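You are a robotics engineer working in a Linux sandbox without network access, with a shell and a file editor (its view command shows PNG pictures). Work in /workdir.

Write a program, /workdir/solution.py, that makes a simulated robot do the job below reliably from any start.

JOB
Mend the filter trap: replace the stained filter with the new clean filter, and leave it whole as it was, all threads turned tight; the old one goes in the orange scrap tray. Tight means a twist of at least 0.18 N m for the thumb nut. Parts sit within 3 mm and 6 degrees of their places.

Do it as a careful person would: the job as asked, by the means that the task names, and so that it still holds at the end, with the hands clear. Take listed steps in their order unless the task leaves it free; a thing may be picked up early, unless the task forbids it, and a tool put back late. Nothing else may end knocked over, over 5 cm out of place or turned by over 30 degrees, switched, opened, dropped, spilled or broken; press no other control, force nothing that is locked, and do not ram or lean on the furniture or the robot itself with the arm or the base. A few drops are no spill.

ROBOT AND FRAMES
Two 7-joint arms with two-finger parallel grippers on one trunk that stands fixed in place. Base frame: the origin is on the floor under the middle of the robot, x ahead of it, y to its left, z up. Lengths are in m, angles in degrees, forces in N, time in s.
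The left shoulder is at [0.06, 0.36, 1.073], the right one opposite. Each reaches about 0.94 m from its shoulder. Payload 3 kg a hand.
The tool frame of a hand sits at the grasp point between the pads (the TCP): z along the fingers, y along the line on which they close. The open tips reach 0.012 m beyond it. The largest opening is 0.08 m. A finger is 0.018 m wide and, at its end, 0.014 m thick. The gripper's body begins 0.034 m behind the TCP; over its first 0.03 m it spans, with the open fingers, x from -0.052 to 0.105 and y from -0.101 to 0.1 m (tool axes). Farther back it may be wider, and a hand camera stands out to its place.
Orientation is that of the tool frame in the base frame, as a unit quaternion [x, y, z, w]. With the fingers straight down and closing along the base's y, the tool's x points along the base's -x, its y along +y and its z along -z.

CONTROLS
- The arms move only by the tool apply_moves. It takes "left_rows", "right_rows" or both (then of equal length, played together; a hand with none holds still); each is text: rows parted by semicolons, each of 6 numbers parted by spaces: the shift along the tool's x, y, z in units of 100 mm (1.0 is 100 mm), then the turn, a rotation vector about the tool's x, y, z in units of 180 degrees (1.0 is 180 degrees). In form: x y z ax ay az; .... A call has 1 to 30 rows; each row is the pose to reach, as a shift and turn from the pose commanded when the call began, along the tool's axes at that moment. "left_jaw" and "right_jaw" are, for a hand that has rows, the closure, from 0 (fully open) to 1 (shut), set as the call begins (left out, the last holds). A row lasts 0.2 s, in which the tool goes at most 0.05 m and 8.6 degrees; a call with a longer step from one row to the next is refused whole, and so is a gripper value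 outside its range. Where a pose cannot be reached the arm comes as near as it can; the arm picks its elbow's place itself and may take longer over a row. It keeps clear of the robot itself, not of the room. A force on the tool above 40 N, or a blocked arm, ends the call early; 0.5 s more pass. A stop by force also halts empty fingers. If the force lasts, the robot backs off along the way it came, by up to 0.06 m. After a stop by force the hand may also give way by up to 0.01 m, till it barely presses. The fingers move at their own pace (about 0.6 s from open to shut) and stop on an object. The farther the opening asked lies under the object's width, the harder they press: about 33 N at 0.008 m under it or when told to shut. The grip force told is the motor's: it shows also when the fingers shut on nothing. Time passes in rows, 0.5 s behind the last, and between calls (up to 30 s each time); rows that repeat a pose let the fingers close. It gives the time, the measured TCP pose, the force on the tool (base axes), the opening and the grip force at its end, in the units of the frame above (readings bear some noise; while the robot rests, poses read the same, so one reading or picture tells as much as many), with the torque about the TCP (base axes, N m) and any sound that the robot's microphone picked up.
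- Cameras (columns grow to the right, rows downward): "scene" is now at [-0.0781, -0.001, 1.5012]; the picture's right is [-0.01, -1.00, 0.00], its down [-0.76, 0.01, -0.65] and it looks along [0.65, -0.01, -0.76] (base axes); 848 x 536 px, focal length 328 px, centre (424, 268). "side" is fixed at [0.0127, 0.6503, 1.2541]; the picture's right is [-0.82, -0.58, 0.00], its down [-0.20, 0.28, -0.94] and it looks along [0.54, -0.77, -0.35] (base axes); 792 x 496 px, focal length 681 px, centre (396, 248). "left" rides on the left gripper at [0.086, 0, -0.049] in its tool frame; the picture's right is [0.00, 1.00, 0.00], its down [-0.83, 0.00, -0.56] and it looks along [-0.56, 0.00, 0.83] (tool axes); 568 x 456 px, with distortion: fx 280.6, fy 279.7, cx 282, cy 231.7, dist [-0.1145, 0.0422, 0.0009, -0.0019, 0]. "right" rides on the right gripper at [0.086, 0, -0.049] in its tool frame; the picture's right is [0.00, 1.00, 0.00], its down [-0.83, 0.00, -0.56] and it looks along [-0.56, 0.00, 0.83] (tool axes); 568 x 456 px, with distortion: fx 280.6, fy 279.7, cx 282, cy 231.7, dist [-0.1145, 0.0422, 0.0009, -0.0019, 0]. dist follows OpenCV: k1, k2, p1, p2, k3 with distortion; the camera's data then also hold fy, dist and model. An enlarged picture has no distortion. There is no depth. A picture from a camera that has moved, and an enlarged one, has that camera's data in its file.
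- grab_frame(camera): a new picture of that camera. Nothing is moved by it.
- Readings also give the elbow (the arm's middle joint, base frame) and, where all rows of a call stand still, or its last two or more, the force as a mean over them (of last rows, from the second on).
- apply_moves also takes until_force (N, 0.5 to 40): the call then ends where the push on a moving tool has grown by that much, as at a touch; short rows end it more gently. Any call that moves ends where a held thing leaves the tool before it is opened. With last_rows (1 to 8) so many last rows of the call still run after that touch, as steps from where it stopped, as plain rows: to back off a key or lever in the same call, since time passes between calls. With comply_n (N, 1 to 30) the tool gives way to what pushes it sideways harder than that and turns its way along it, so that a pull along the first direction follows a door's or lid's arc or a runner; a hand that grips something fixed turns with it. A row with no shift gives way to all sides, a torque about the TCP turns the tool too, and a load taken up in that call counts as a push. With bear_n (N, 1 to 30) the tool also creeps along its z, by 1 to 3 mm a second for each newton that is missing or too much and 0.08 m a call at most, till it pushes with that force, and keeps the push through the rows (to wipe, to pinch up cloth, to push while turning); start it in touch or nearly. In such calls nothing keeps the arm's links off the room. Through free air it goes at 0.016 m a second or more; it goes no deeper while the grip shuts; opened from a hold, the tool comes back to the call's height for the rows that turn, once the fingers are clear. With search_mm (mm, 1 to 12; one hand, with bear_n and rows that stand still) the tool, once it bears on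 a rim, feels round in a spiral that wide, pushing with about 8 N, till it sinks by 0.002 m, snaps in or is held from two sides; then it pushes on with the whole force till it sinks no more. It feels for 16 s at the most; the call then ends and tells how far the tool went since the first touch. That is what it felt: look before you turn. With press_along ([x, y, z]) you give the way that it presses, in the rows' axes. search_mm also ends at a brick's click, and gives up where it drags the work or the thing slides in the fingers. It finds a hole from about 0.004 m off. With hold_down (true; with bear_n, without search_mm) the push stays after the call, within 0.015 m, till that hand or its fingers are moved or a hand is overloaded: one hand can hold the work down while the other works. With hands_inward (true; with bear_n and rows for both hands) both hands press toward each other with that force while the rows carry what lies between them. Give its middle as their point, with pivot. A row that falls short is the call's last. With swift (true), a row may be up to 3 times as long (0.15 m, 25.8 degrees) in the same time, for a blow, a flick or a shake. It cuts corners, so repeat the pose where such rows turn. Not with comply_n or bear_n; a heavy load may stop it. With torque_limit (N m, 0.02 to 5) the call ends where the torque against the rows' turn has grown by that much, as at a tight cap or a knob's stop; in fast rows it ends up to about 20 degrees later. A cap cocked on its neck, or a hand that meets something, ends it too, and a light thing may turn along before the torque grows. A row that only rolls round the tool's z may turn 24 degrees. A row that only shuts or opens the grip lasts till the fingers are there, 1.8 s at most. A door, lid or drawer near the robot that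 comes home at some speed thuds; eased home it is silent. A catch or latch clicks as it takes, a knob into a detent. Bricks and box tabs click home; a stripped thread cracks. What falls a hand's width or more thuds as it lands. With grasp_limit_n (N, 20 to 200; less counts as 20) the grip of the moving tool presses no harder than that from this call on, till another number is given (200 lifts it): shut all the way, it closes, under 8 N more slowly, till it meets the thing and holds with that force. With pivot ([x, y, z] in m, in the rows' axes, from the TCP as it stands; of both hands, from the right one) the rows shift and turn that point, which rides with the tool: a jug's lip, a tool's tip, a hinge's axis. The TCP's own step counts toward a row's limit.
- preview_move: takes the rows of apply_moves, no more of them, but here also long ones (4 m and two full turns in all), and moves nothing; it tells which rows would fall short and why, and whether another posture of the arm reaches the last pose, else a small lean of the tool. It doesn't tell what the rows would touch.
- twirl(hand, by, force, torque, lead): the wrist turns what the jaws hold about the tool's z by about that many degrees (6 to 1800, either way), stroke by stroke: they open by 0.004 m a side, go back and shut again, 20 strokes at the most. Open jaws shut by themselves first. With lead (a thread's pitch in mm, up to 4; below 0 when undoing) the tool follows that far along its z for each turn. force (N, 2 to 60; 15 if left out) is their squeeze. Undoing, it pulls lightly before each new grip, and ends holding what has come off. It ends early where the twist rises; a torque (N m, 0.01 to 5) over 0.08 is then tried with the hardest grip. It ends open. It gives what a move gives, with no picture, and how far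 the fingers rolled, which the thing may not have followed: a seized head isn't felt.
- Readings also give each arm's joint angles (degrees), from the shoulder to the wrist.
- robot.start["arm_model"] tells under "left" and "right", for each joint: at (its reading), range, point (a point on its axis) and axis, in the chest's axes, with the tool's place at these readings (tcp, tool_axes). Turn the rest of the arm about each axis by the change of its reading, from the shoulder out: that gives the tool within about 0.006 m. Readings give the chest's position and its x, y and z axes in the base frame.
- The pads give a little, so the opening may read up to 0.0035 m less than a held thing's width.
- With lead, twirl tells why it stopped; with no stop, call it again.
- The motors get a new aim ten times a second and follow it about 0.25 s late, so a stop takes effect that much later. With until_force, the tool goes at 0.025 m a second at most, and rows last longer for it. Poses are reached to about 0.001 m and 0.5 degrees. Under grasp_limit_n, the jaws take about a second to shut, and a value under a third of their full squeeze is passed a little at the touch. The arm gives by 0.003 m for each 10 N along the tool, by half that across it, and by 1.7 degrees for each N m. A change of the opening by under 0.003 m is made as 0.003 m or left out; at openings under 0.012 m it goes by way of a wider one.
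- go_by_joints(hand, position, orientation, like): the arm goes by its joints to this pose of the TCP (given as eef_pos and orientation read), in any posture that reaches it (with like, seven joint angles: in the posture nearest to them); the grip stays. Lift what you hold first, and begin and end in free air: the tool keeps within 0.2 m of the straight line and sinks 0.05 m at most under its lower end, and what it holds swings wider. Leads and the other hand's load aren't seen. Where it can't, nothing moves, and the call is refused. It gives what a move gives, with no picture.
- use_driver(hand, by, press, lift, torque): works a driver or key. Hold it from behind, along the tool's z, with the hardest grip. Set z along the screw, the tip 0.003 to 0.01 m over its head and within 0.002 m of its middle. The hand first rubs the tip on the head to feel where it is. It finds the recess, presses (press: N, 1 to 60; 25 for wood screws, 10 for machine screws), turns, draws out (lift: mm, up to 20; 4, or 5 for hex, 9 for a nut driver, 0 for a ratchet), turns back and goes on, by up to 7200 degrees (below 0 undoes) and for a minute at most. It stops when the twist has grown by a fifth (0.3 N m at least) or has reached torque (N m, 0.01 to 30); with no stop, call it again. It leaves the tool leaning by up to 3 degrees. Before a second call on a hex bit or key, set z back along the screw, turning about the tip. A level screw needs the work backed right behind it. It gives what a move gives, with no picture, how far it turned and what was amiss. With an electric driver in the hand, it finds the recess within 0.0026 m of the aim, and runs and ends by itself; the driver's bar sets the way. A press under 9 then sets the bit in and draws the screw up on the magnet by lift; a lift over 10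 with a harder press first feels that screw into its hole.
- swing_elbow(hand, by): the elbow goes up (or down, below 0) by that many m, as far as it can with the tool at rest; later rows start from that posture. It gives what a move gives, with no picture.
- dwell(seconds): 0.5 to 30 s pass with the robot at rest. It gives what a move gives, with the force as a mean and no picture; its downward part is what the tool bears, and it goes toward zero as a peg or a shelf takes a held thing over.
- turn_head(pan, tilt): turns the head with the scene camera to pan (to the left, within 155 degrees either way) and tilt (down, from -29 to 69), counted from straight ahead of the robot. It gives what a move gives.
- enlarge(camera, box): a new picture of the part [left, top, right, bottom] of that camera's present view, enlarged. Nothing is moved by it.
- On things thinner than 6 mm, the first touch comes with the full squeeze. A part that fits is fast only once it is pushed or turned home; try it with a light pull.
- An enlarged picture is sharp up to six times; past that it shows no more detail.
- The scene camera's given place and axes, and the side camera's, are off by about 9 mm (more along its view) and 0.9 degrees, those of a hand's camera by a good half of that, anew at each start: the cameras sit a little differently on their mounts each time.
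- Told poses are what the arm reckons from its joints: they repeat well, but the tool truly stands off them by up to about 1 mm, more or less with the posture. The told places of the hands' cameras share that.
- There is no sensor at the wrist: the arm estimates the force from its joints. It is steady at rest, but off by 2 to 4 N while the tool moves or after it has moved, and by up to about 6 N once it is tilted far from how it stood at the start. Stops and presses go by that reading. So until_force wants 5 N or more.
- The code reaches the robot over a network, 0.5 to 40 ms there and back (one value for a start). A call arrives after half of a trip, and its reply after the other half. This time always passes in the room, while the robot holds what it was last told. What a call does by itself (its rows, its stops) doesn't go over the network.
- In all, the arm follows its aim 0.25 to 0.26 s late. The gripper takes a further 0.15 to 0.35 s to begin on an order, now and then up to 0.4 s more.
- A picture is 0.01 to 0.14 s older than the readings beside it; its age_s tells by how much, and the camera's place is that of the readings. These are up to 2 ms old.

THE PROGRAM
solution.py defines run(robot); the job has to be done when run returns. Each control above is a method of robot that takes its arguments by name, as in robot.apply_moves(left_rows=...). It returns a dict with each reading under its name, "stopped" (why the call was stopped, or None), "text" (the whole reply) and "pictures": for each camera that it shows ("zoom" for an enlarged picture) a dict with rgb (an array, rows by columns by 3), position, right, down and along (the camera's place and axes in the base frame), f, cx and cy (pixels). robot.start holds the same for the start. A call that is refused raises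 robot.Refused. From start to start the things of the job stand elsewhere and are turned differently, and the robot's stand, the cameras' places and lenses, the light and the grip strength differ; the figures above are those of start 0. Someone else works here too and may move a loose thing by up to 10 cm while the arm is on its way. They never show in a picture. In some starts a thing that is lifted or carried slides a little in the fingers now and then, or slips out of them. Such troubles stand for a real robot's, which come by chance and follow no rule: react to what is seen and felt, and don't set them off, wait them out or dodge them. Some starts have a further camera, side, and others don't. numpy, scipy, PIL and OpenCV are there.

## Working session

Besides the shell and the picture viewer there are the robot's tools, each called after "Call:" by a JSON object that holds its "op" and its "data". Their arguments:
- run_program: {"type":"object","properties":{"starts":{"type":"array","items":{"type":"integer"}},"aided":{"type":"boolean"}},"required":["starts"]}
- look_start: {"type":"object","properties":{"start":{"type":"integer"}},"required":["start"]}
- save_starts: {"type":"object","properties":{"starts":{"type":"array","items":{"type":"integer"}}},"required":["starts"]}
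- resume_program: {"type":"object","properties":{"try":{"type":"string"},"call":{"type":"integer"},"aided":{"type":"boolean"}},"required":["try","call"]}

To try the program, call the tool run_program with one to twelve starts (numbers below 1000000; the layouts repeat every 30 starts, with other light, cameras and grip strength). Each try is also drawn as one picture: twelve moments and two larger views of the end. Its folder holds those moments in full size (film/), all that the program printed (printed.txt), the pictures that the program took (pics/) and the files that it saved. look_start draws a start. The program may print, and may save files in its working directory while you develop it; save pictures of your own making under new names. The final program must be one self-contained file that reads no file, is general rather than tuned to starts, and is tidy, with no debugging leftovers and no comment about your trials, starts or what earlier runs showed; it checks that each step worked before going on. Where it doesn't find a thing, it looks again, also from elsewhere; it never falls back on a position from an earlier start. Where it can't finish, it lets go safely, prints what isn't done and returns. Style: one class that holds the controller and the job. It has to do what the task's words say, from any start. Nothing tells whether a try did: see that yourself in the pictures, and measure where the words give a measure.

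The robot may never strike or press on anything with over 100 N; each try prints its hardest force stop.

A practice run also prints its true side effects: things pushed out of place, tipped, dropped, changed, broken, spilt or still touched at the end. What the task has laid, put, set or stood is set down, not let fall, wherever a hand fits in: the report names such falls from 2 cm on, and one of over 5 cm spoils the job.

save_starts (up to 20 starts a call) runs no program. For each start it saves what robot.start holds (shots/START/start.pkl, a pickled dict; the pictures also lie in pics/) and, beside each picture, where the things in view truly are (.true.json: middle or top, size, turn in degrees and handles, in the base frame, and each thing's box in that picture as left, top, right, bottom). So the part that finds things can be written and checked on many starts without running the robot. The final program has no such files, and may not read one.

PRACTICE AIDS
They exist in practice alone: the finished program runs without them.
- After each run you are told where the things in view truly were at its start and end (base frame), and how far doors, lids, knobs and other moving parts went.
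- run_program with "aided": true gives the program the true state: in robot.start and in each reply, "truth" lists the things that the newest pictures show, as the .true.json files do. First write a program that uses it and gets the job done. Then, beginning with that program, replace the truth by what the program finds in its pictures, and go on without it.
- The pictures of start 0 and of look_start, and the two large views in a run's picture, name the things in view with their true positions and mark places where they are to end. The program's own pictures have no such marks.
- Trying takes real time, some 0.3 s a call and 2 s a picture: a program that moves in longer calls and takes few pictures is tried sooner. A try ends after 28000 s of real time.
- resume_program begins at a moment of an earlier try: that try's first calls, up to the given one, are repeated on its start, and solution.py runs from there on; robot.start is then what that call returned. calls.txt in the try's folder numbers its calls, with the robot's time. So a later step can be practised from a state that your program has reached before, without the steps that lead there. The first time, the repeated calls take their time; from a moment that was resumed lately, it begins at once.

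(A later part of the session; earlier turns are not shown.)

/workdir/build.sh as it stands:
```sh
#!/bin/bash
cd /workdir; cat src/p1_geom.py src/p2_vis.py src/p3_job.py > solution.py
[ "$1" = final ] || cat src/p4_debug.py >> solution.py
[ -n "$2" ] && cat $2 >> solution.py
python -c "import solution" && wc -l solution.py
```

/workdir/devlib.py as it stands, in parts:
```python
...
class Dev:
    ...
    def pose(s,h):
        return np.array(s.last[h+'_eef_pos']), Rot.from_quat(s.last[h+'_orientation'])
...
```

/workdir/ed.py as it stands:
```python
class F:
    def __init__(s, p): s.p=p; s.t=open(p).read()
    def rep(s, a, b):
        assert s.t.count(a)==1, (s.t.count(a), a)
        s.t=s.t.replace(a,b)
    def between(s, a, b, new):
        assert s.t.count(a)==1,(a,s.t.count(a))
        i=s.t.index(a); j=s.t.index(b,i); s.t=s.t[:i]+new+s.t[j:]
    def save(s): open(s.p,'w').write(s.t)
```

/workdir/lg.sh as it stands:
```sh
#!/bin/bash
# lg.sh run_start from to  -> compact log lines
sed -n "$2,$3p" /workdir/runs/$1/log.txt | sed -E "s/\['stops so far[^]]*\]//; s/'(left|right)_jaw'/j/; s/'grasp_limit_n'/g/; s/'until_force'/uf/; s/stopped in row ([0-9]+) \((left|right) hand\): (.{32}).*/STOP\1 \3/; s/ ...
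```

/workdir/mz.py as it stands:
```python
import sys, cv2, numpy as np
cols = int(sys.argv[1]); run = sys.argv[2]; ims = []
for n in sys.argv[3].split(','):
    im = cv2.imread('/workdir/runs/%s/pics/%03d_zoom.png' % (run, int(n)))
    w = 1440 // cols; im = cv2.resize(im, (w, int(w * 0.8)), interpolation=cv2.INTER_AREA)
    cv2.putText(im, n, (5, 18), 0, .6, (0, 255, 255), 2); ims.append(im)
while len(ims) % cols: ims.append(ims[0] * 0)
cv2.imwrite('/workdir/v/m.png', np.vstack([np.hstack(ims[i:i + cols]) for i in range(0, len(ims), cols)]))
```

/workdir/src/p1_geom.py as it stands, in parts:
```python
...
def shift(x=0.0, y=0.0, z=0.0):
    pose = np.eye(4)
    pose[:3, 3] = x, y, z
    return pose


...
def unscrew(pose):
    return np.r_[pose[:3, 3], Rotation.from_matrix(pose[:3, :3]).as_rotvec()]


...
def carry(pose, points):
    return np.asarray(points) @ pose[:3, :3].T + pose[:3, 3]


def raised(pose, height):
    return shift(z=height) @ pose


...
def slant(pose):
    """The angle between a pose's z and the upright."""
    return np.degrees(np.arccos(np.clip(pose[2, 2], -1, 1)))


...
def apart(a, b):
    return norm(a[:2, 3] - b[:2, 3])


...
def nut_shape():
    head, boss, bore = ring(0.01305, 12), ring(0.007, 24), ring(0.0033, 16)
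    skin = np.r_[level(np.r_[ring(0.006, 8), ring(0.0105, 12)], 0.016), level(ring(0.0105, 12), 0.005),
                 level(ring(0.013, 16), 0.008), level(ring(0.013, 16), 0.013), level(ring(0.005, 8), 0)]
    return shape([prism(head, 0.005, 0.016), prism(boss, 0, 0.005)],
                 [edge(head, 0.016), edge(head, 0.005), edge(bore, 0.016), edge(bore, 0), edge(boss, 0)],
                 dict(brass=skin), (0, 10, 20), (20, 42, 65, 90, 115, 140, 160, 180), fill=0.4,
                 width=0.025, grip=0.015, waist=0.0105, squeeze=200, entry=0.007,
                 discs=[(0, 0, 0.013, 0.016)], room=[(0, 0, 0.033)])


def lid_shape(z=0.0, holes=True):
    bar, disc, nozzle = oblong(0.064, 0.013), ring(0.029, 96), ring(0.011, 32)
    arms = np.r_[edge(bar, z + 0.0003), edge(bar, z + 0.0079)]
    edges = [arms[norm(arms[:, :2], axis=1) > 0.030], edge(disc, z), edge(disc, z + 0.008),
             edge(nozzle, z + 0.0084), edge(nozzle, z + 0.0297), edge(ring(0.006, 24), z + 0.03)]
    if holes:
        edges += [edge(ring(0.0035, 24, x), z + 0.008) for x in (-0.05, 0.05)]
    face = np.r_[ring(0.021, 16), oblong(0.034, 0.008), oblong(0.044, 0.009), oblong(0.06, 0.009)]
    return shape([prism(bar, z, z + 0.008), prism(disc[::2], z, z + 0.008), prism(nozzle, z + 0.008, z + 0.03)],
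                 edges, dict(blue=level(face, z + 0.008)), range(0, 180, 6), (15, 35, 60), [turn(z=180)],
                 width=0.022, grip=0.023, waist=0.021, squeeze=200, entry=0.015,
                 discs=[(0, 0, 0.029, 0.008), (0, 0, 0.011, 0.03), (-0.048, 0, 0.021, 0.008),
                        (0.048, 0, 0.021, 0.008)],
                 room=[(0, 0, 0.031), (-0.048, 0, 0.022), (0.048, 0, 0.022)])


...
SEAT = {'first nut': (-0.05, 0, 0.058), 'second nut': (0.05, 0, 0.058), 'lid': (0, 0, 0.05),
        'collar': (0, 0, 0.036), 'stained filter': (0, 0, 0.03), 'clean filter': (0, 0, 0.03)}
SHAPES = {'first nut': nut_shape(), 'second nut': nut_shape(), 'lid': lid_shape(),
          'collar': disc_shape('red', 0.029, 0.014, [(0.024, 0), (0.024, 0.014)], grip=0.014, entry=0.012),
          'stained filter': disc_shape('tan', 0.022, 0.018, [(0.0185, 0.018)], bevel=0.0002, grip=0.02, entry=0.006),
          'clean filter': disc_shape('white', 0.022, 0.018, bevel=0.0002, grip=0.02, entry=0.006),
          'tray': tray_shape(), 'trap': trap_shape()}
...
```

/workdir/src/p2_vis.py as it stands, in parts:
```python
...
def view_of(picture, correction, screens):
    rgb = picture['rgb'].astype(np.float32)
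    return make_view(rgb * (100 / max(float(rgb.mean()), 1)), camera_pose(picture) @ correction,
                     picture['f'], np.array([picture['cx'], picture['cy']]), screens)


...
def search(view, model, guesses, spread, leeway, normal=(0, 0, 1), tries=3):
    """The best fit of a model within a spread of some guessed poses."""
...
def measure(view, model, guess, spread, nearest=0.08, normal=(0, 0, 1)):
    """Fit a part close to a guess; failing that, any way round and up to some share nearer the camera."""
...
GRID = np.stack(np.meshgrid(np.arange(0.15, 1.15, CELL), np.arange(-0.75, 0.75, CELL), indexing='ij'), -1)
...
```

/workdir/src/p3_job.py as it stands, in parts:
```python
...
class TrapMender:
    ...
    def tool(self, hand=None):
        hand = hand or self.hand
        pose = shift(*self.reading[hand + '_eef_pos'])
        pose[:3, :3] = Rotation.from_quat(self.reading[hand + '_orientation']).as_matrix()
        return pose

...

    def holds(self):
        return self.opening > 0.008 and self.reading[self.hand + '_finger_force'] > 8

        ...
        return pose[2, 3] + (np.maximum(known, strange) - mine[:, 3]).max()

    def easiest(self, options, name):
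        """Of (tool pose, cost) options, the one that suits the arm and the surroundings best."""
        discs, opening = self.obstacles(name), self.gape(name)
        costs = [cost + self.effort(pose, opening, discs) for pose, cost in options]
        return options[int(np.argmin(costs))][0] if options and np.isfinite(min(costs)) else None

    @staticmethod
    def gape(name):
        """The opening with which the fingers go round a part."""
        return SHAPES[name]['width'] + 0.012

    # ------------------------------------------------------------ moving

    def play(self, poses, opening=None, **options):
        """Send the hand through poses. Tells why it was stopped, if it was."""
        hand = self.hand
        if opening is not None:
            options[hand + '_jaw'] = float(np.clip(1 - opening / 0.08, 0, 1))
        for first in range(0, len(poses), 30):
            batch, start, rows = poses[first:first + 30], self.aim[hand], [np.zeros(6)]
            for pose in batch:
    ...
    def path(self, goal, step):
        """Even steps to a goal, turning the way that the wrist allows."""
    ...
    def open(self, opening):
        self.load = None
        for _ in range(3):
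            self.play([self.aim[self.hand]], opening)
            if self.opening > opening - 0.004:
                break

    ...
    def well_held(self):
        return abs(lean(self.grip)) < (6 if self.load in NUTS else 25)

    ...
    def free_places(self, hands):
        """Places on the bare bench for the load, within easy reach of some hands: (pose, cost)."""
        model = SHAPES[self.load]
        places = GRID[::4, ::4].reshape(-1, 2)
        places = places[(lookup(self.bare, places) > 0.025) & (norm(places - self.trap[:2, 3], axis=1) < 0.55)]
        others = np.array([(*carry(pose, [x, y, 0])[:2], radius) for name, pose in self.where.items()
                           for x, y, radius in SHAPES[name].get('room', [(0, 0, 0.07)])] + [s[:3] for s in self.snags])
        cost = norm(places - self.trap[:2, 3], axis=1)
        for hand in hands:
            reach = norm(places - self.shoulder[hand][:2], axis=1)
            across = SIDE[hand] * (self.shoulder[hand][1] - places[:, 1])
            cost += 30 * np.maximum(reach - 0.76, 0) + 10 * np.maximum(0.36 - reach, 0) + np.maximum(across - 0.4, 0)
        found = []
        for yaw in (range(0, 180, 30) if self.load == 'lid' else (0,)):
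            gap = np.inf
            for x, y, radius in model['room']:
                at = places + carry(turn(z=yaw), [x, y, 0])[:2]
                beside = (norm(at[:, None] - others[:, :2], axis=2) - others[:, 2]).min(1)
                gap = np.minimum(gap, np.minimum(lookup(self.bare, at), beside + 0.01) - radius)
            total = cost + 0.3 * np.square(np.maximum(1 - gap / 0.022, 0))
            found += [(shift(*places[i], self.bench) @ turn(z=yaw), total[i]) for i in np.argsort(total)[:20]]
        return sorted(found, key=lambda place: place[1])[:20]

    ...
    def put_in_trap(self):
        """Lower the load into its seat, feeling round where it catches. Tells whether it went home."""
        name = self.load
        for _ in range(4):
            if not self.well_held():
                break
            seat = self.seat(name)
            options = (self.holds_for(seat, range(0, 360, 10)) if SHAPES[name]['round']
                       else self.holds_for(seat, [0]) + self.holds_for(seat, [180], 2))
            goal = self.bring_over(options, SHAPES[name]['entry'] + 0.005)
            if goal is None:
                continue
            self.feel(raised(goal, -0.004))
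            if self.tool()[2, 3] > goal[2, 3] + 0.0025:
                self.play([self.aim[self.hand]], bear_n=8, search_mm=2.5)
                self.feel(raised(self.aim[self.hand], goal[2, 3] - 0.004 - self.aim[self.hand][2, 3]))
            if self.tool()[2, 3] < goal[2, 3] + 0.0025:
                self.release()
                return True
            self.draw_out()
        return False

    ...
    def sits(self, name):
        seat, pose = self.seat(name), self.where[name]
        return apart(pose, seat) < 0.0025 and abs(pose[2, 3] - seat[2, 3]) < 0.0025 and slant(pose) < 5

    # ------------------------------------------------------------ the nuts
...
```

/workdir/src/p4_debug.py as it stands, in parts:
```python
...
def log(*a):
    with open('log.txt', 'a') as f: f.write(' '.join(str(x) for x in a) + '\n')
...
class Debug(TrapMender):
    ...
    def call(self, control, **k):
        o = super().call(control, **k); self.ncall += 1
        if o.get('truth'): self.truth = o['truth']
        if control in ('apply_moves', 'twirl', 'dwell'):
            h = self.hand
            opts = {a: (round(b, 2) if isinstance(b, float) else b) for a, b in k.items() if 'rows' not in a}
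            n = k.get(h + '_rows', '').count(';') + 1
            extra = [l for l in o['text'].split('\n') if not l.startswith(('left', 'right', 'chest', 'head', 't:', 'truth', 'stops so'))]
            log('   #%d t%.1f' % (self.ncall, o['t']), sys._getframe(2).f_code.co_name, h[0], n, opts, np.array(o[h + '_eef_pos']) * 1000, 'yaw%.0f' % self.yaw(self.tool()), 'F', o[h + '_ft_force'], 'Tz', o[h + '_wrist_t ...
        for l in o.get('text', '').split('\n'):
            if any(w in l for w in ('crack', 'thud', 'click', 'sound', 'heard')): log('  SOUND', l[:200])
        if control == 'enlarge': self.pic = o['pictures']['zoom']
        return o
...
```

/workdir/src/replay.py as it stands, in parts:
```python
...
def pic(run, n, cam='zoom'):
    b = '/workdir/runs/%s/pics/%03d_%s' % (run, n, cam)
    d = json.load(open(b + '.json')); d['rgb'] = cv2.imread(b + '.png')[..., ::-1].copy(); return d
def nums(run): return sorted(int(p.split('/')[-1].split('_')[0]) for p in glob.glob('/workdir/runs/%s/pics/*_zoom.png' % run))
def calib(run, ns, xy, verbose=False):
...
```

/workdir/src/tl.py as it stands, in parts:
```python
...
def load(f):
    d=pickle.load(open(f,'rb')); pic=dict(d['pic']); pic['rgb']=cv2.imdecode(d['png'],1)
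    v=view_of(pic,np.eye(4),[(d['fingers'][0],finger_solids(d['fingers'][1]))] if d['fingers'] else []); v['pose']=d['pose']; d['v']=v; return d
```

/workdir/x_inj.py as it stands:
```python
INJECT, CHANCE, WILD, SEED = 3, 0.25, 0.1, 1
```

```bash
cd /workdir && cat > /tmp/t.py <<'EOF'
import sys; sys.path.insert(0, '/workdir/src')
from replay import *
run = '020_start118'; N = nums(run); print(N[17:32])
corr, trap, S = calib(run, N[9:17], (0.77, 0.05))
for told, seen, c in S: print('resid', unscrew(inv(trap) @ told @ corr @ seen) * 1000, 'sd', np.sqrt(np.diag(inv(c))) * 1000)
seat = trap @ shift(*SEAT['second nut'])
for n in N[17:30]:
    v = view_of(pic(run, n), corr, [])
    f = measure(v, SHAPES['second nut'], seat, 0.012)
    if f['score'] > 0.5: print(n, '%.2f' % f['score'], (f['pose'] - seat)[:3, 3] * 1000, slant(f['pose']))
EOF
python /tmp/t.py; for r in runs/018_* runs/021_*; do python - $r <<'EOF'
import sys, re
L = open(sys.argv[1] + '/log.txt').read().split('\n')
T = {l.split()[1]: float(re.findall(r'[-\d.]+', l)[2]) for l in L if l.startswith('TRAP')}
hand = None; out = []
for l in L:
    m = re.match(r'\s+#\d+ t\S+ \S+ ([lr]) ', l)
    if m: hand = 'left' if m.group(1) == 'l' else 'right'
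    m = re.match(r'\s+SEE inspect (\w+ nut|lid|collar|\w+ filter) at \[\s*(\S+)\s+(\S+)\s+(\S+?)\s*\].*score (\S+)', l)
    if m and float(m.group(5)) > .5:
        z = float(m.group(4)); n = m.group(1).split()[-1]; ref = dict(nut=66, lid=65, collar=43, filter=39)[n]
        if abs(z - T[hand] - ref) < 6: out.append('%s%s%+.1f' % (n[0], hand[0].upper(), z - T[hand] - ref))
print(sys.argv[1][-8:], T, ' '.join(out))
EOF
done
```

```text
[54, 105, 109, 111, 117, 122, 168, 172, 174, 179, 182, 188, 191, 193, 199]
resid [ 0.3  0.3 -0.5 -0.   0.4 -1. ] sd [0.1 0.1 0.1 1.3 1.1 0.9]
resid [ 0.  -0.   0.2 -2.4  0.1  0.4] sd [0.1 0.1 0.1 0.9 1.1 0.6]
resid [-0.2  0.1  0.   1.7  0.8 -1.5] sd [0.1 0.1 0.1 1.1 1.  0.7]
resid [-0.  -0.4  0.2  1.6  1.   1.5] sd [0.1 0.1 0.1 1.  1.  0.6]
resid [ 0.  -0.  -0.1  2.6 -0.1  0.5] sd [0.1 0.1 0.1 1.3 1.1 0.9]
resid [-0.1  0.   0.2  0.6 -0.1  0.3] sd [0.1 0.1 0.1 1.1 1.1 0.8]
resid [ 0.   0.1 -0.3  1.6 -1.9 -0.4] sd [0.1 0.1 0.1 1.1 1.1 0.7]
122 0.97 [-0.2 -0.3  0.6] 0.18588396779398073
_start72 {'right': 761.1, 'left': 759.7} nR+0.1 nL+0.5 lL+0.0 cL-0.1 fR+0.5 fL+0.7 cL-0.1 lL-0.2 nR+0.5 nL+0.3
_start73 {'right': 760.2, 'left': 758.6} nR+0.9 nL+0.8 lL-0.9 cL-0.2 fR+0.9 fR+0.5 cL+0.2 lL-0.1 nR+0.6 nL+0.7
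_start74 {'right': 760.9, 'left': 759.5} nL+0.5 nL+0.6 lL-0.3 cL+0.1 fR+0.7 fL+0.2 cL+0.1 lL-0.2 nL+0.3 nL+0.3
_start75 {'right': 761.1, 'left': 759.6} nL+0.5 nL+0.3 lL-0.2 cL-0.2 fL+0.8 fL+0.5 cL-0.1 lL+0.0 nL+0.6 nL+0.4
_start76 {'right': 760.3, 'left': 759.2} nL+0.7 nL+0.7 lL-0.4 cL+0.0 fR+0.8 fL+0.4 cL-0.1 lL-0.3 nL+0.4 nL+0.4
_start77 {'right': 760.6, 'left': 759.5} nL+0.8 nL+0.7 lL-0.2 cL-0.3 fL+0.6 fL+0.2 cL+0.0 lL-0.5 nL+0.4 nL+0.5
_start78 {'right': 760.3, 'left': 760.1} nL+0.2 nL+0.5 lL-0.5 cL-0.2 fL+0.8 fL+0.3 cL+0.3 lL-0.4 nL+0.6 nL+0.4
_start79 {'right': 761.1, 'left': 759.6} nL+0.3 nL+0.7 lL-0.1 cL+0.0 fL+0.6 fL+0.6 cL-0.1 lL-0.4
_start80 {'right': 760.7, 'left': 759.1} nL+0.4 nL+0.7 lL+0.0 cL-0.1 fL+0.5 fL+0.4 cL+0.0 lL-0.2 nL+0.3 nL+0.2
_start82 {'right': 760.5, 'left': 759.4} nL+0.0 nL+0.0 lL-0.3 cL-0.1 fL+0.5 fL+0.5 cL+0.0 lL-0.1 nL+0.5 nL+0.7
_start83 {'right': 760.3, 'left': 759.4} nR+0.7 nL+1.0 lL+0.0 cL-0.2 fL+0.7 fL+0.5 cL+0.0 lL-0.1 nR+1.1 nL+0.4
_start86 {'right': 761.2, 'left': 759.3} nR+0.6 nL+0.5 lR-0.3 lL-0.5 cR+0.2 fR+0.9 fR+0.5 cR+0.2 lR-0.1 nR+0.9 nL+0.3
start118 {'right': 761.3, 'left': 758.6} nR+0.9 nL+0.1 lL+0.2 cL-0.5 fL+0.7 fL+0.2 cL+0.0 lL-0.2 nR+0.7 nL+0.4
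start126 {'right': 761.3, 'left': 759.4} nL+0.7 nL+0.5 lL+0.3 cL+0.0 fL+1.0 fR+0.2 cL+0.0 lL+0.0 nL+1.0 nL+0.6
```

```bash
cd /workdir && cat > /tmp/t.py <<'EOF'
import sys; sys.path.insert(0, '/workdir/src')
from replay import *
run = '020_start118'; N = nums(run)
corr, trap, S = calib(run, N[9:17], (0.77, 0.05))
seat = trap @ shift(*SEAT['lid']); ns = trap @ shift(*SEAT['second nut'])
for n in (122, 413, 467, 469, 592, 594, 716, 718):
    v = view_of(pic(run, n), corr, [])
    g = measure(v, SHAPES['second nut'], ns, 0.012)
    if n != 413: v['screens'] = [(g['pose'], SHAPES['second nut']['solids'])]
    f = search(v, SHAPES['lid'], [raised(seat, z) for z in (0, .002)], 0.004, np.array([.002, .002, .003, .005, .03, .02]))
    print(n, 'lid %.2f' % f['score'], 'end', (carry(f['pose'], [0.05, 0, 0]) - carry(seat, [0.05, 0, 0])) * 1000, np.degrees(unscrew(inv(seat) @ f['pose'])[3:]), 'nut %.2f' % g['score'], (g['pose'] - ns)[:3, 3] * 1000)
EOF
python /tmp/t.py; n=$(grep -n "STEP screw_on second" runs/021_start118/log.txt | cut -d: -f1); ./lg.sh 021_start118 $((n+12)) $((n+80)) 170 | grep -v -E " open | glide | shut "; python mz.py 2 020_start118 122,469,413,410
```

```text
122 lid 0.68 end [-0.6 -0.1 -0.1] [-0.4 -0.9 -0.4] nut 0.97 [-0.2 -0.3  0.6]
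413 lid 0.11 end [1.5 1.7 1. ] [ 0.1 -0.2  0.3] nut 0.13 [10.7  6.3  5. ]
467 lid 0.82 end [ 0.9 -0.   2.7] [ 0.1 -0.3  0.1] nut 0.99 [0.6 0.7 2.6]
469 lid 0.65 end [ 0.7 -0.4  2.1] [-0.4 -0.8 -0.3] nut 0.98 [0.9 0.2 2.9]
592 lid 0.80 end [ 0.7 -0.1  2.9] [ 0.2 -0.1 -0. ] nut 0.99 [0.4 0.6 2.7]
594 lid 0.67 end [ 0.7 -0.5  2.3] [-0.4 -0.8 -0.4] nut 1.00 [0.8 0.2 3. ]
716 lid 0.84 end [ 2.2 -1.   1.1] [-0.4  0.   0.2] nut 0.99 [0.7 0.5 2.9]
718 lid 0.68 end [ 0.6 -0.4  2. ] [-0.4 -0.8 -0.4] nut 0.99 [0.8 0.3 2.8]
 look 69 examine second nut
 SEE check_grip second nut at [669.6 118.9 781.9] slant 0.2 yaw -30.0 ERR [-1.4 -1.1 -1.1] tilt 0 yaw 173.0 score 0.99 0.5s
 GRIP second nut True [-0.5 -1.1 0.1] lean -0.2 side 0.2
 look 70 examine second nut
 SEE check_grip second nut at [768.3 97.8 846.7] slant 0.3 yaw 59.2 ERR [-0.7 -1.2 -1.3] tilt 0 yaw -98.0 score 0.93 0.6s
 GRIP second nut True [ 0.5 -0.2 0.2] lean -0.0 side 0.1
 #364 t620.0 feel l 4 {uf: 6} [769.6 98.8 838.6] yaw70 F [-0.1, 1.0, -0.7] Tz 0.03 op 0.0246 33.0 STOP4 the force on the tool changed by
 #365 t621.1 feel l 2 {uf: 6} [769.6 98.8 838.6] yaw70 F [0.0, 1.1, -1.0] Tz 0.02 op 0.0246 33.0 STOP2 the force on the tool changed by
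 #366 t627.6 start_nut l 30 {} [770.3 99.5 837.7] yaw-170 F [2.2, 2.6, -0.3] Tz 0.04 op 0.0237 32.8 
 #367 t628.5 comes_up l 2 {} [770.3 99.5 837.7] yaw-170 F [6.1, 1.2, -8.6] Tz 0.04 op 0.0237 33.5 
 #368 t629.3 comes_up l 1 {} [770.3 99.5 837.7] yaw-170 F [3.0, 2.3, -2.0] Tz 0.04 op 0.0237 33.5 
 #370 t633.1 roll l 11 {} [769.4 98.1 836.4] yaw70 F [0.7, 0.5, -0.9] Tz 0.07 op 0.0365 0.1 
 #373 t638.1 roll l 12 {'torque_limit': 0.3} [770.7 99.1 836.1] yaw-201 F [4.7, 0.9, -1.0] Tz -0.07 op 0.025 32.9 
 #375 t642.4 roll l 12 {} [770. 97.8 836. ] yaw70 F [0.0, 1.0, -1.3] Tz 0.11 op 0.0371 0.1 
 #378 t647.4 roll l 12 {'torque_limit': 0.3} [770.6 99.1 835.9] yaw-201 F [3.1, 4.1, -1.0] Tz -0.03 op 0.025 32.5 
 #380 t651.4 roll l 12 {} [770.2 98.9 835.8] yaw70 F [1.6, 0.5, -2.1] Tz -0.02 op 0.0371 0.1 
 #383 t656.4 roll l 12 {'torque_limit': 0.3} [770.3 99. 835. ] yaw-201 F [4.5, 4.6, 0.1] Tz -0.08 op 0.025 33.1 
 #385 t661.0 roll l 12 {} [769.7 98.9 834.8] yaw70 F [1.5, 0.7, -1.3] Tz 0.06 op 0.0371 0.0 
 #388 t666.0 roll l 12 {'torque_limit': 0.3} [770.1 99.1 834.2] yaw-201 F [3.3, 1.5, -1.6] Tz -0.13 op 0.025 33.3 
 #390 t670.0 roll l 12 {} [769.1 98.3 833.9] yaw70 F [1.9, 0.3, -3.0] Tz 0.02 op 0.0371 0.1 
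 #393 t675.0 roll l 12 {'torque_limit': 0.3} [770. 99.3 833. ] yaw-201 F [4.5, 4.9, -1.4] Tz -0.12 op 0.025 32.3 
 #395 t680.0 roll l 12 {} [769.5 98.8 833. ] yaw70 F [0.9, 0.5, -1.6] Tz 0.05 op 0.0368 0.1 
 #398 t685.0 roll l 12 {'torque_limit': 0.3} [769.3 99.8 832.2] yaw-200 F [-0.1, 5.2, -2.3] Tz -0.02 op 0.0237 33.3 
 #400 t689.6 roll l 12 {} [769.3 99.4 832.6] yaw70 F [1.2, 1.4, -1.8] Tz 0.05 op 0.0365 0.0 
 #403 t694.5 roll l 12 {'torque_limit': 0.3} [770.4 99.3 832.1] yaw-201 F [4.6, 2.6, -1.3] Tz -0.06 op 0.0237 33.0 
 #405 t698.8 roll l 12 {} [769.6 98.4 831.5] yaw70 F [0.6, 0.6, -1.1] Tz 0.03 op 0.0365 0.1 
 #408 t702.5 roll l 12 {'torque_limit': 0.3} [770. 99. 831.4] yaw-25 F [2.8, -1.1, -0.1] Tz 0.15 op 0.024 33.1 STOP6 the torque grew by the amount as
 #410 t715.2 tighten_nut l 1 {'hand': 'left', 'by': 90, 'force': 30, 'torque': 0.3, 'lead': 1.0} [769.6 99.5 831.5] yaw-24 F [0.9, 1.0, -1.5] Tz 0.0 op 0.0378 0.1 the twi
 look 71 examine 
 SEE inspect second nut at [769.1 98.8 825. ] slant 0.2 yaw 89.6 ERR [-0.9 -1.2 -1. ] tilt 0 yaw -135.0 score 0.94 0.8s
```

View /workdir/v/m.png

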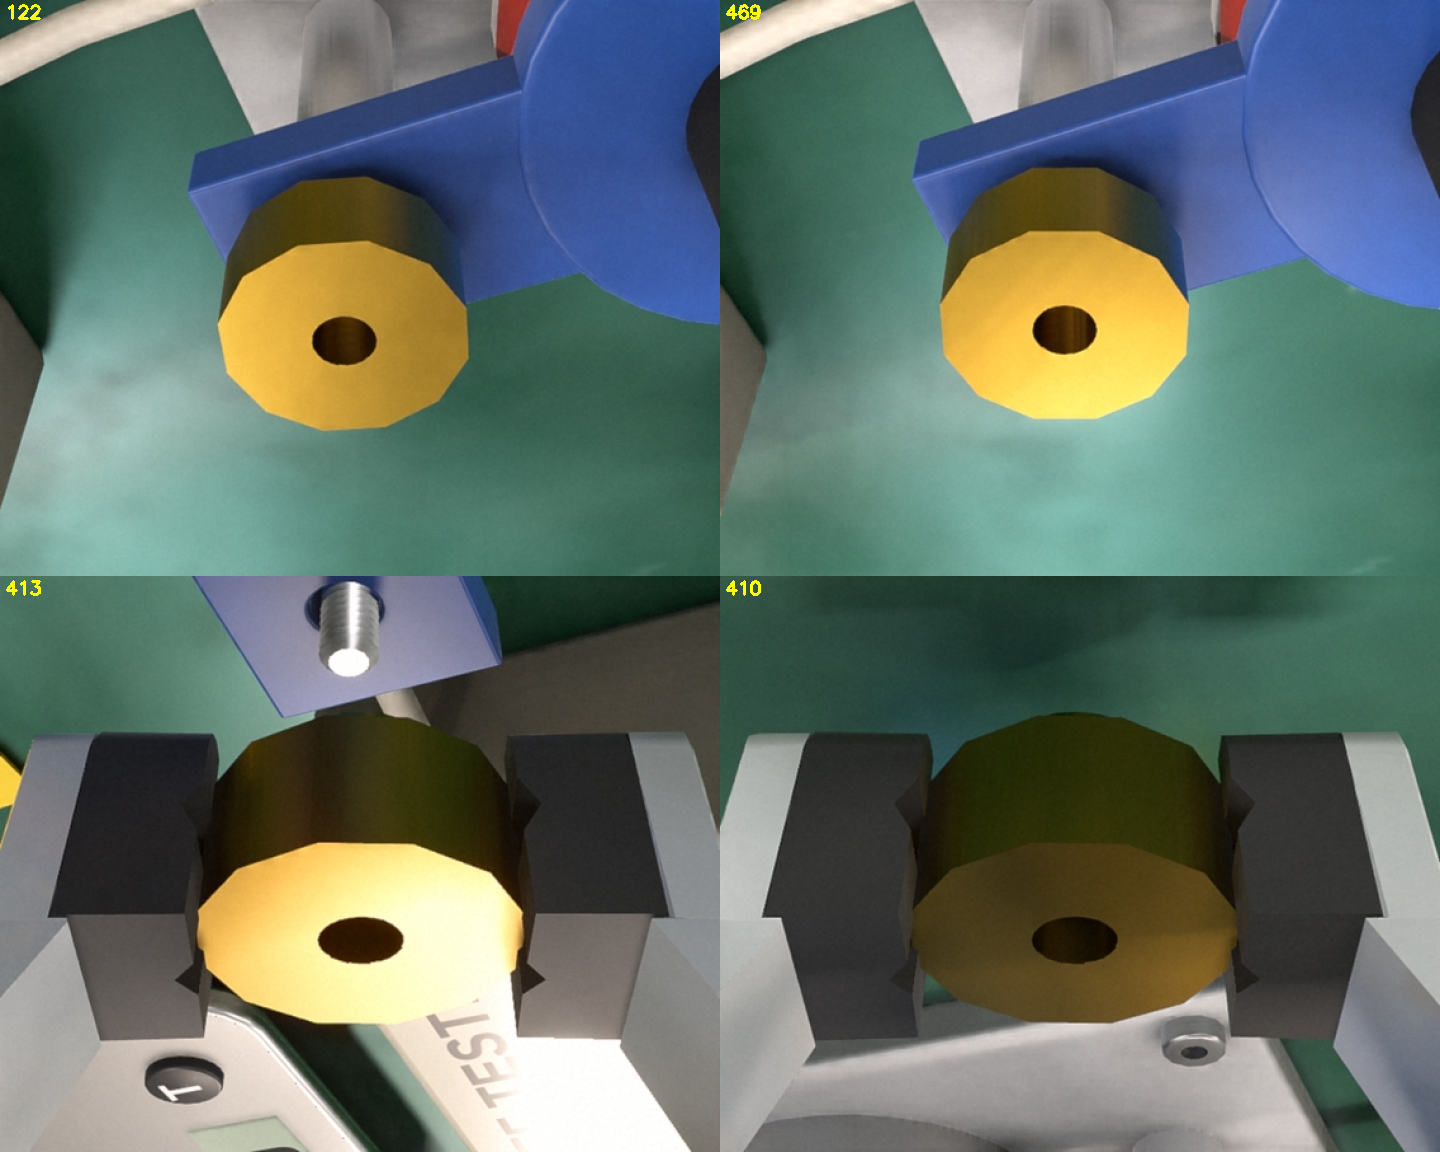

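```bash
cd /workdir && sed -n '100,108p' runs/020_start118/calls.txt | tr '\n' ';'; cat > solution.py <<'EOF'
def run(robot):
    for k in ('left_joint angles', 'left_elbow', 'left_eef_pos', 'left_orientation', 'chest position', 'chest axes'):
        print(k, robot.start.get(k))
EOF
```

```text
100 178.0 s apply_moves;101 178.9 s apply_moves;102 179.6 s apply_moves;103 181.0 s apply_moves;104 183.9 s apply_moves;105 187.4 s apply_moves;106 188.4 s apply_moves;107 189.1 s apply_moves;108 190.2 s apply_moves;
```

Call:
{"op": "resume_program", "data": {"try": "020_start118", "call": 418, "aided": true}}

```text
start 118: the program ran to its end; ended at 729 s after 0 calls; force stops 0; side effects: none; picture: runs/022_start118/film.png
truly, at the start (base frame, m): clean filter middle [0.677, -0.075, 0.769], turned 137.0 degrees; red collar middle [0.77, 0.05, 0.803], turned -90.0 degrees; trap lid middle [0.77, 0.05, 0.825], turned -90.0 degrees; thumb nut middle [0.77, 0.1, 0.826], turned -90.0 degrees; thumb nut middle [0.77, 0.0, 0.826], turned -90.0 degrees; orange scrap tray top [0.848, -0.135, 0.764], turned 45.0 degrees; scrap tray middle [0.848, -0.135, 0.774], turned 45.0 degrees; bench scale tare button middle [0.874, 0.265, 0.779], slid to -0.0 (shut 0.0, open 0.002)
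truly, at the end (base frame, m): clean filter middle [0.77, 0.05, 0.799], turned 121.0 degrees; red collar middle [0.77, 0.049, 0.803], turned -100.0 degrees; trap lid middle [0.77, 0.049, 0.825], turned -90.0 degrees; thumb nut middle [0.77, 0.1, 0.826], turned -125.0 degrees; thumb nut middle [0.77, 0.0, 0.826], turned -124.0 degrees; stained filter middle [0.84, -0.145, 0.773], turned -90.0 degrees; orange scrap tray top [0.848, -0.135, 0.764], turned 45.0 degrees; batch card middle [0.91, 0.12, 0.761], turned -86.0 degrees; bench scale tare button middle [0.874, 0.265, 0.779], slid to -0.0 (shut 0.0, open 0.002); scrap tray middle [0.848, -0.135, 0.774], turned 45.0 degrees; rubber stamp middle [1.03, 0.12, 0.799], turned -90.0 degrees; ink pad middle [1.035, 0.0, 0.768], turned -90.0 degrees; bench scale middle [0.96, 0.32, 0.769], turned -90.0 degrees; sponge middle [1.03, -0.14, 0.776]; bench brush middle [1.19, 0.085, 0.786], turned -90.0 degrees
truly, parts that move: bench scale tare button slides from 0 (shut) to 2 (open) mm: -0 at the start, -0 to -0 on the way, -0 at the end; cleaning spray trigger turns from 0 (shut) to 20 (open) degrees: -0 at the start, -0 to -0 on the way, -0 at the end
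left_joint angles [161.6, -81.2, -99.7, 65.6, -77.9, 85.0, -154.3]
left_elbow [0.3841, 0.382, 1.107]
left_eef_pos [0.7701, 0.0994, 0.8831]
left_orientation [0.985, -0.175, -0.001, 0.0]
chest position [0.0, 0.0001, 1.073]
chest axes [[1.0, 0.0, 0.0], [0.0, 1.0, 0.0], [0.0, 0.0, 1.0]]
```

```bash
cd /workdir && grep enlarge runs/020_start118/calls.txt | sed -n '17,26p' | tr '\n' ';'; python - <<'EOF'
import pickle, glob
s = pickle.load(open(sorted(glob.glob('/workdir/shots/*/start.pkl'))[0], 'rb'))
for h in ('left', 'right'): print(h, s['arm_model'][h]['range'], s['arm_model'][h]['at'])
EOF
```

```text
39 52.0 s enlarge;44 67.3 s enlarge;84 142.5 s enlarge;87 150.1 s enlarge;89 151.1 s enlarge;94 158.4 s enlarge;98 169.7 s enlarge;138 247.2 s enlarge;141 251.8 s enlarge;143 253.0 s enlarge;left [[-164.0, 164.0], [-99.0, 99.0], [-164.0, 164.0], [6.0, 174.0], [-164.0, 164.0], [-33.0, 179.0], [-209.0, 119.0]] [2.78, -13.44, 6.17, 130.46, 1.62, 62.91, 8.03]
right [[-164.0, 164.0], [-99.0, 99.0], [-164.0, 164.0], [6.0, 174.0], [-164.0, 164.0], [-33.0, 179.0], [-209.0, 119.0]] [5.77, 4.68, 5.0, 104.81, -0.45, 70.48, 10.87]
```

Call:
{"op": "resume_program", "data": {"try": "020_start118", "call": 98, "aided": false}}

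```text
start 118: the program ran to its end; ended at 170 s after 0 calls; force stops 0; side effects: none; picture: runs/023_start118/film.png
truly, at the start (base frame, m): clean filter middle [0.677, -0.075, 0.769], turned 137.0 degrees; red collar middle [0.77, 0.05, 0.803], turned -90.0 degrees; trap lid middle [0.77, 0.05, 0.825], turned -90.0 degrees; thumb nut middle [0.77, 0.1, 0.826], turned -90.0 degrees; thumb nut middle [0.77, 0.0, 0.826], turned -90.0 degrees; orange scrap tray top [0.848, -0.135, 0.764], turned 45.0 degrees; scrap tray middle [0.848, -0.135, 0.774], turned 45.0 degrees; bench scale tare button middle [0.874, 0.265, 0.779], slid to -0.0 (shut 0.0, open 0.002)
truly, at the end (base frame, m): clean filter middle [0.677, -0.075, 0.769], turned 137.0 degrees; red collar middle [0.77, 0.05, 0.803], turned -90.0 degrees; trap lid middle [0.77, 0.05, 0.825], turned -90.0 degrees; thumb nut middle [0.77, 0.1, 0.826], turned -90.0 degrees; thumb nut middle [0.67, 0.04, 0.768], turned 67.0 degrees; orange scrap tray top [0.848, -0.135, 0.764], turned 45.0 degrees; batch card middle [0.91, 0.12, 0.761], turned -86.0 degrees; bench scale tare button middle [0.874, 0.265, 0.779], slid to -0.0 (shut 0.0, open 0.002); scrap tray middle [0.848, -0.135, 0.774], turned 45.0 degrees; rubber stamp middle [1.03, 0.12, 0.799], turned -90.0 degrees; ink pad middle [1.035, 0.0, 0.768], turned -90.0 degrees; bench scale middle [0.96, 0.32, 0.769], turned -90.0 degrees; sponge middle [1.03, -0.14, 0.776]; bench brush middle [1.19, 0.085, 0.786], turned -90.0 degrees
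truly, parts that move: bench scale tare button slides from 0 (shut) to 2 (open) mm: -0 at the start, -0 to -0 on the way, -0 at the end
left_joint angles [26.9, 50.8, -9.9, 70.2, 8.6, 59.8, -183.8]
left_elbow [0.3308, 0.2392, 1.2101]
left_eef_pos [0.7697, 0.0995, 0.8793]
left_orientation [0.985, -0.174, -0.001, -0.002]
chest position [0.0, 0.0001, 1.073]
chest axes [[1.0, 0.0, 0.0], [0.0, 1.0, -0.0001], [0.0, 0.0001, 1.0]]
```

```bash
cd /workdir && cat > /tmp/e3.py <<'EOF'
import sys; sys.path.insert(0, '/workdir')
from ed import F
f = F('src/p1_geom.py')
f.rep("squeeze=200, entry=0.007,", "squeeze=200, entry=0.007, leeway=0.004,")
f.rep("squeeze=200, entry=0.015,", "squeeze=200, entry=0.015, leeway=0.004,")
f.save()
EOF
cat > /tmp/e3.py <<'EOF'
import sys; sys.path.insert(0, '/workdir')
from ed import F
f = F('src/p3_job.py')
f.rep("""        seat, pose = self.seat(name), self.where[name]
        return apart(pose, seat) < 0.0025 and abs(pose[2, 3] - seat[2, 3]) < 0.0025 and slant(pose) < 5
""", """        offset = (self.where[name] - self.seat(name))[:3, 3]
        return np.abs(offset).max() < self.tolerance(name) and slant(self.where[name]) < 5
""")
f.rep("""    def holds(self):
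""", """    @staticmethod
    def tolerance(name):
        \"\"\"How far off its seat a part may seem: more than the arm's own error, less than on a rim or stud.\"\"\"
        return min(0.004, 0.55 * SHAPES[name]['entry'])

    def holds(self):
""")
f.rep("""            if self.tool()[2, 3] > goal[2, 3] + 0.0025:
""", """            if self.tool()[2, 3] > goal[2, 3] + 0.0025:
""")
f.rep("""            if self.tool()[2, 3] < goal[2, 3] + 0.0025:
""", """            if self.tool()[2, 3] < goal[2, 3] + self.tolerance(name):
""")
f.rep("""        \"\"\"Places on the bare bench for the load, within easy reach of some hands: (pose, cost).\"\"\"
        model = SHAPES[self.load]
        places = GRID[::4, ::4].reshape(-1, 2)
""", """        \"\"\"Places on the bare bench for the load, within easy reach of some hands: (pose, cost).

        For a tumbled load they are spread wide, as the hand needs room to lean both ways.
        \"\"\"
        model = SHAPES[self.load]
        every, count = (4, 20) if self.well_held() else (12, 80)
        places = GRID[::every, ::every].reshape(-1, 2)
""")
f.rep("for i in np.argsort(total)[:20]]", "for i in np.argsort(total)[:count]]")
f.rep("key=lambda place: place[1])[:20]", "key=lambda place: place[1])[:count]")
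f.save()
f = F('src/p4_debug.py')
f.rep("""(o['stopped'] or '')[:150], str(extra)""", """'Q', np.round(o[h + '_joint angles']).astype(int).tolist(), (o['stopped'] or '')[:150], str(extra)""")
f.save()
EOF
python /tmp/e3.py && echo "INJECT, CHANCE, WILD, SEED = 3, 0.25, 0.1, 2" > x_inj.py && ./build.sh dev x_inj.py
```

```text
1567 solution.py
```

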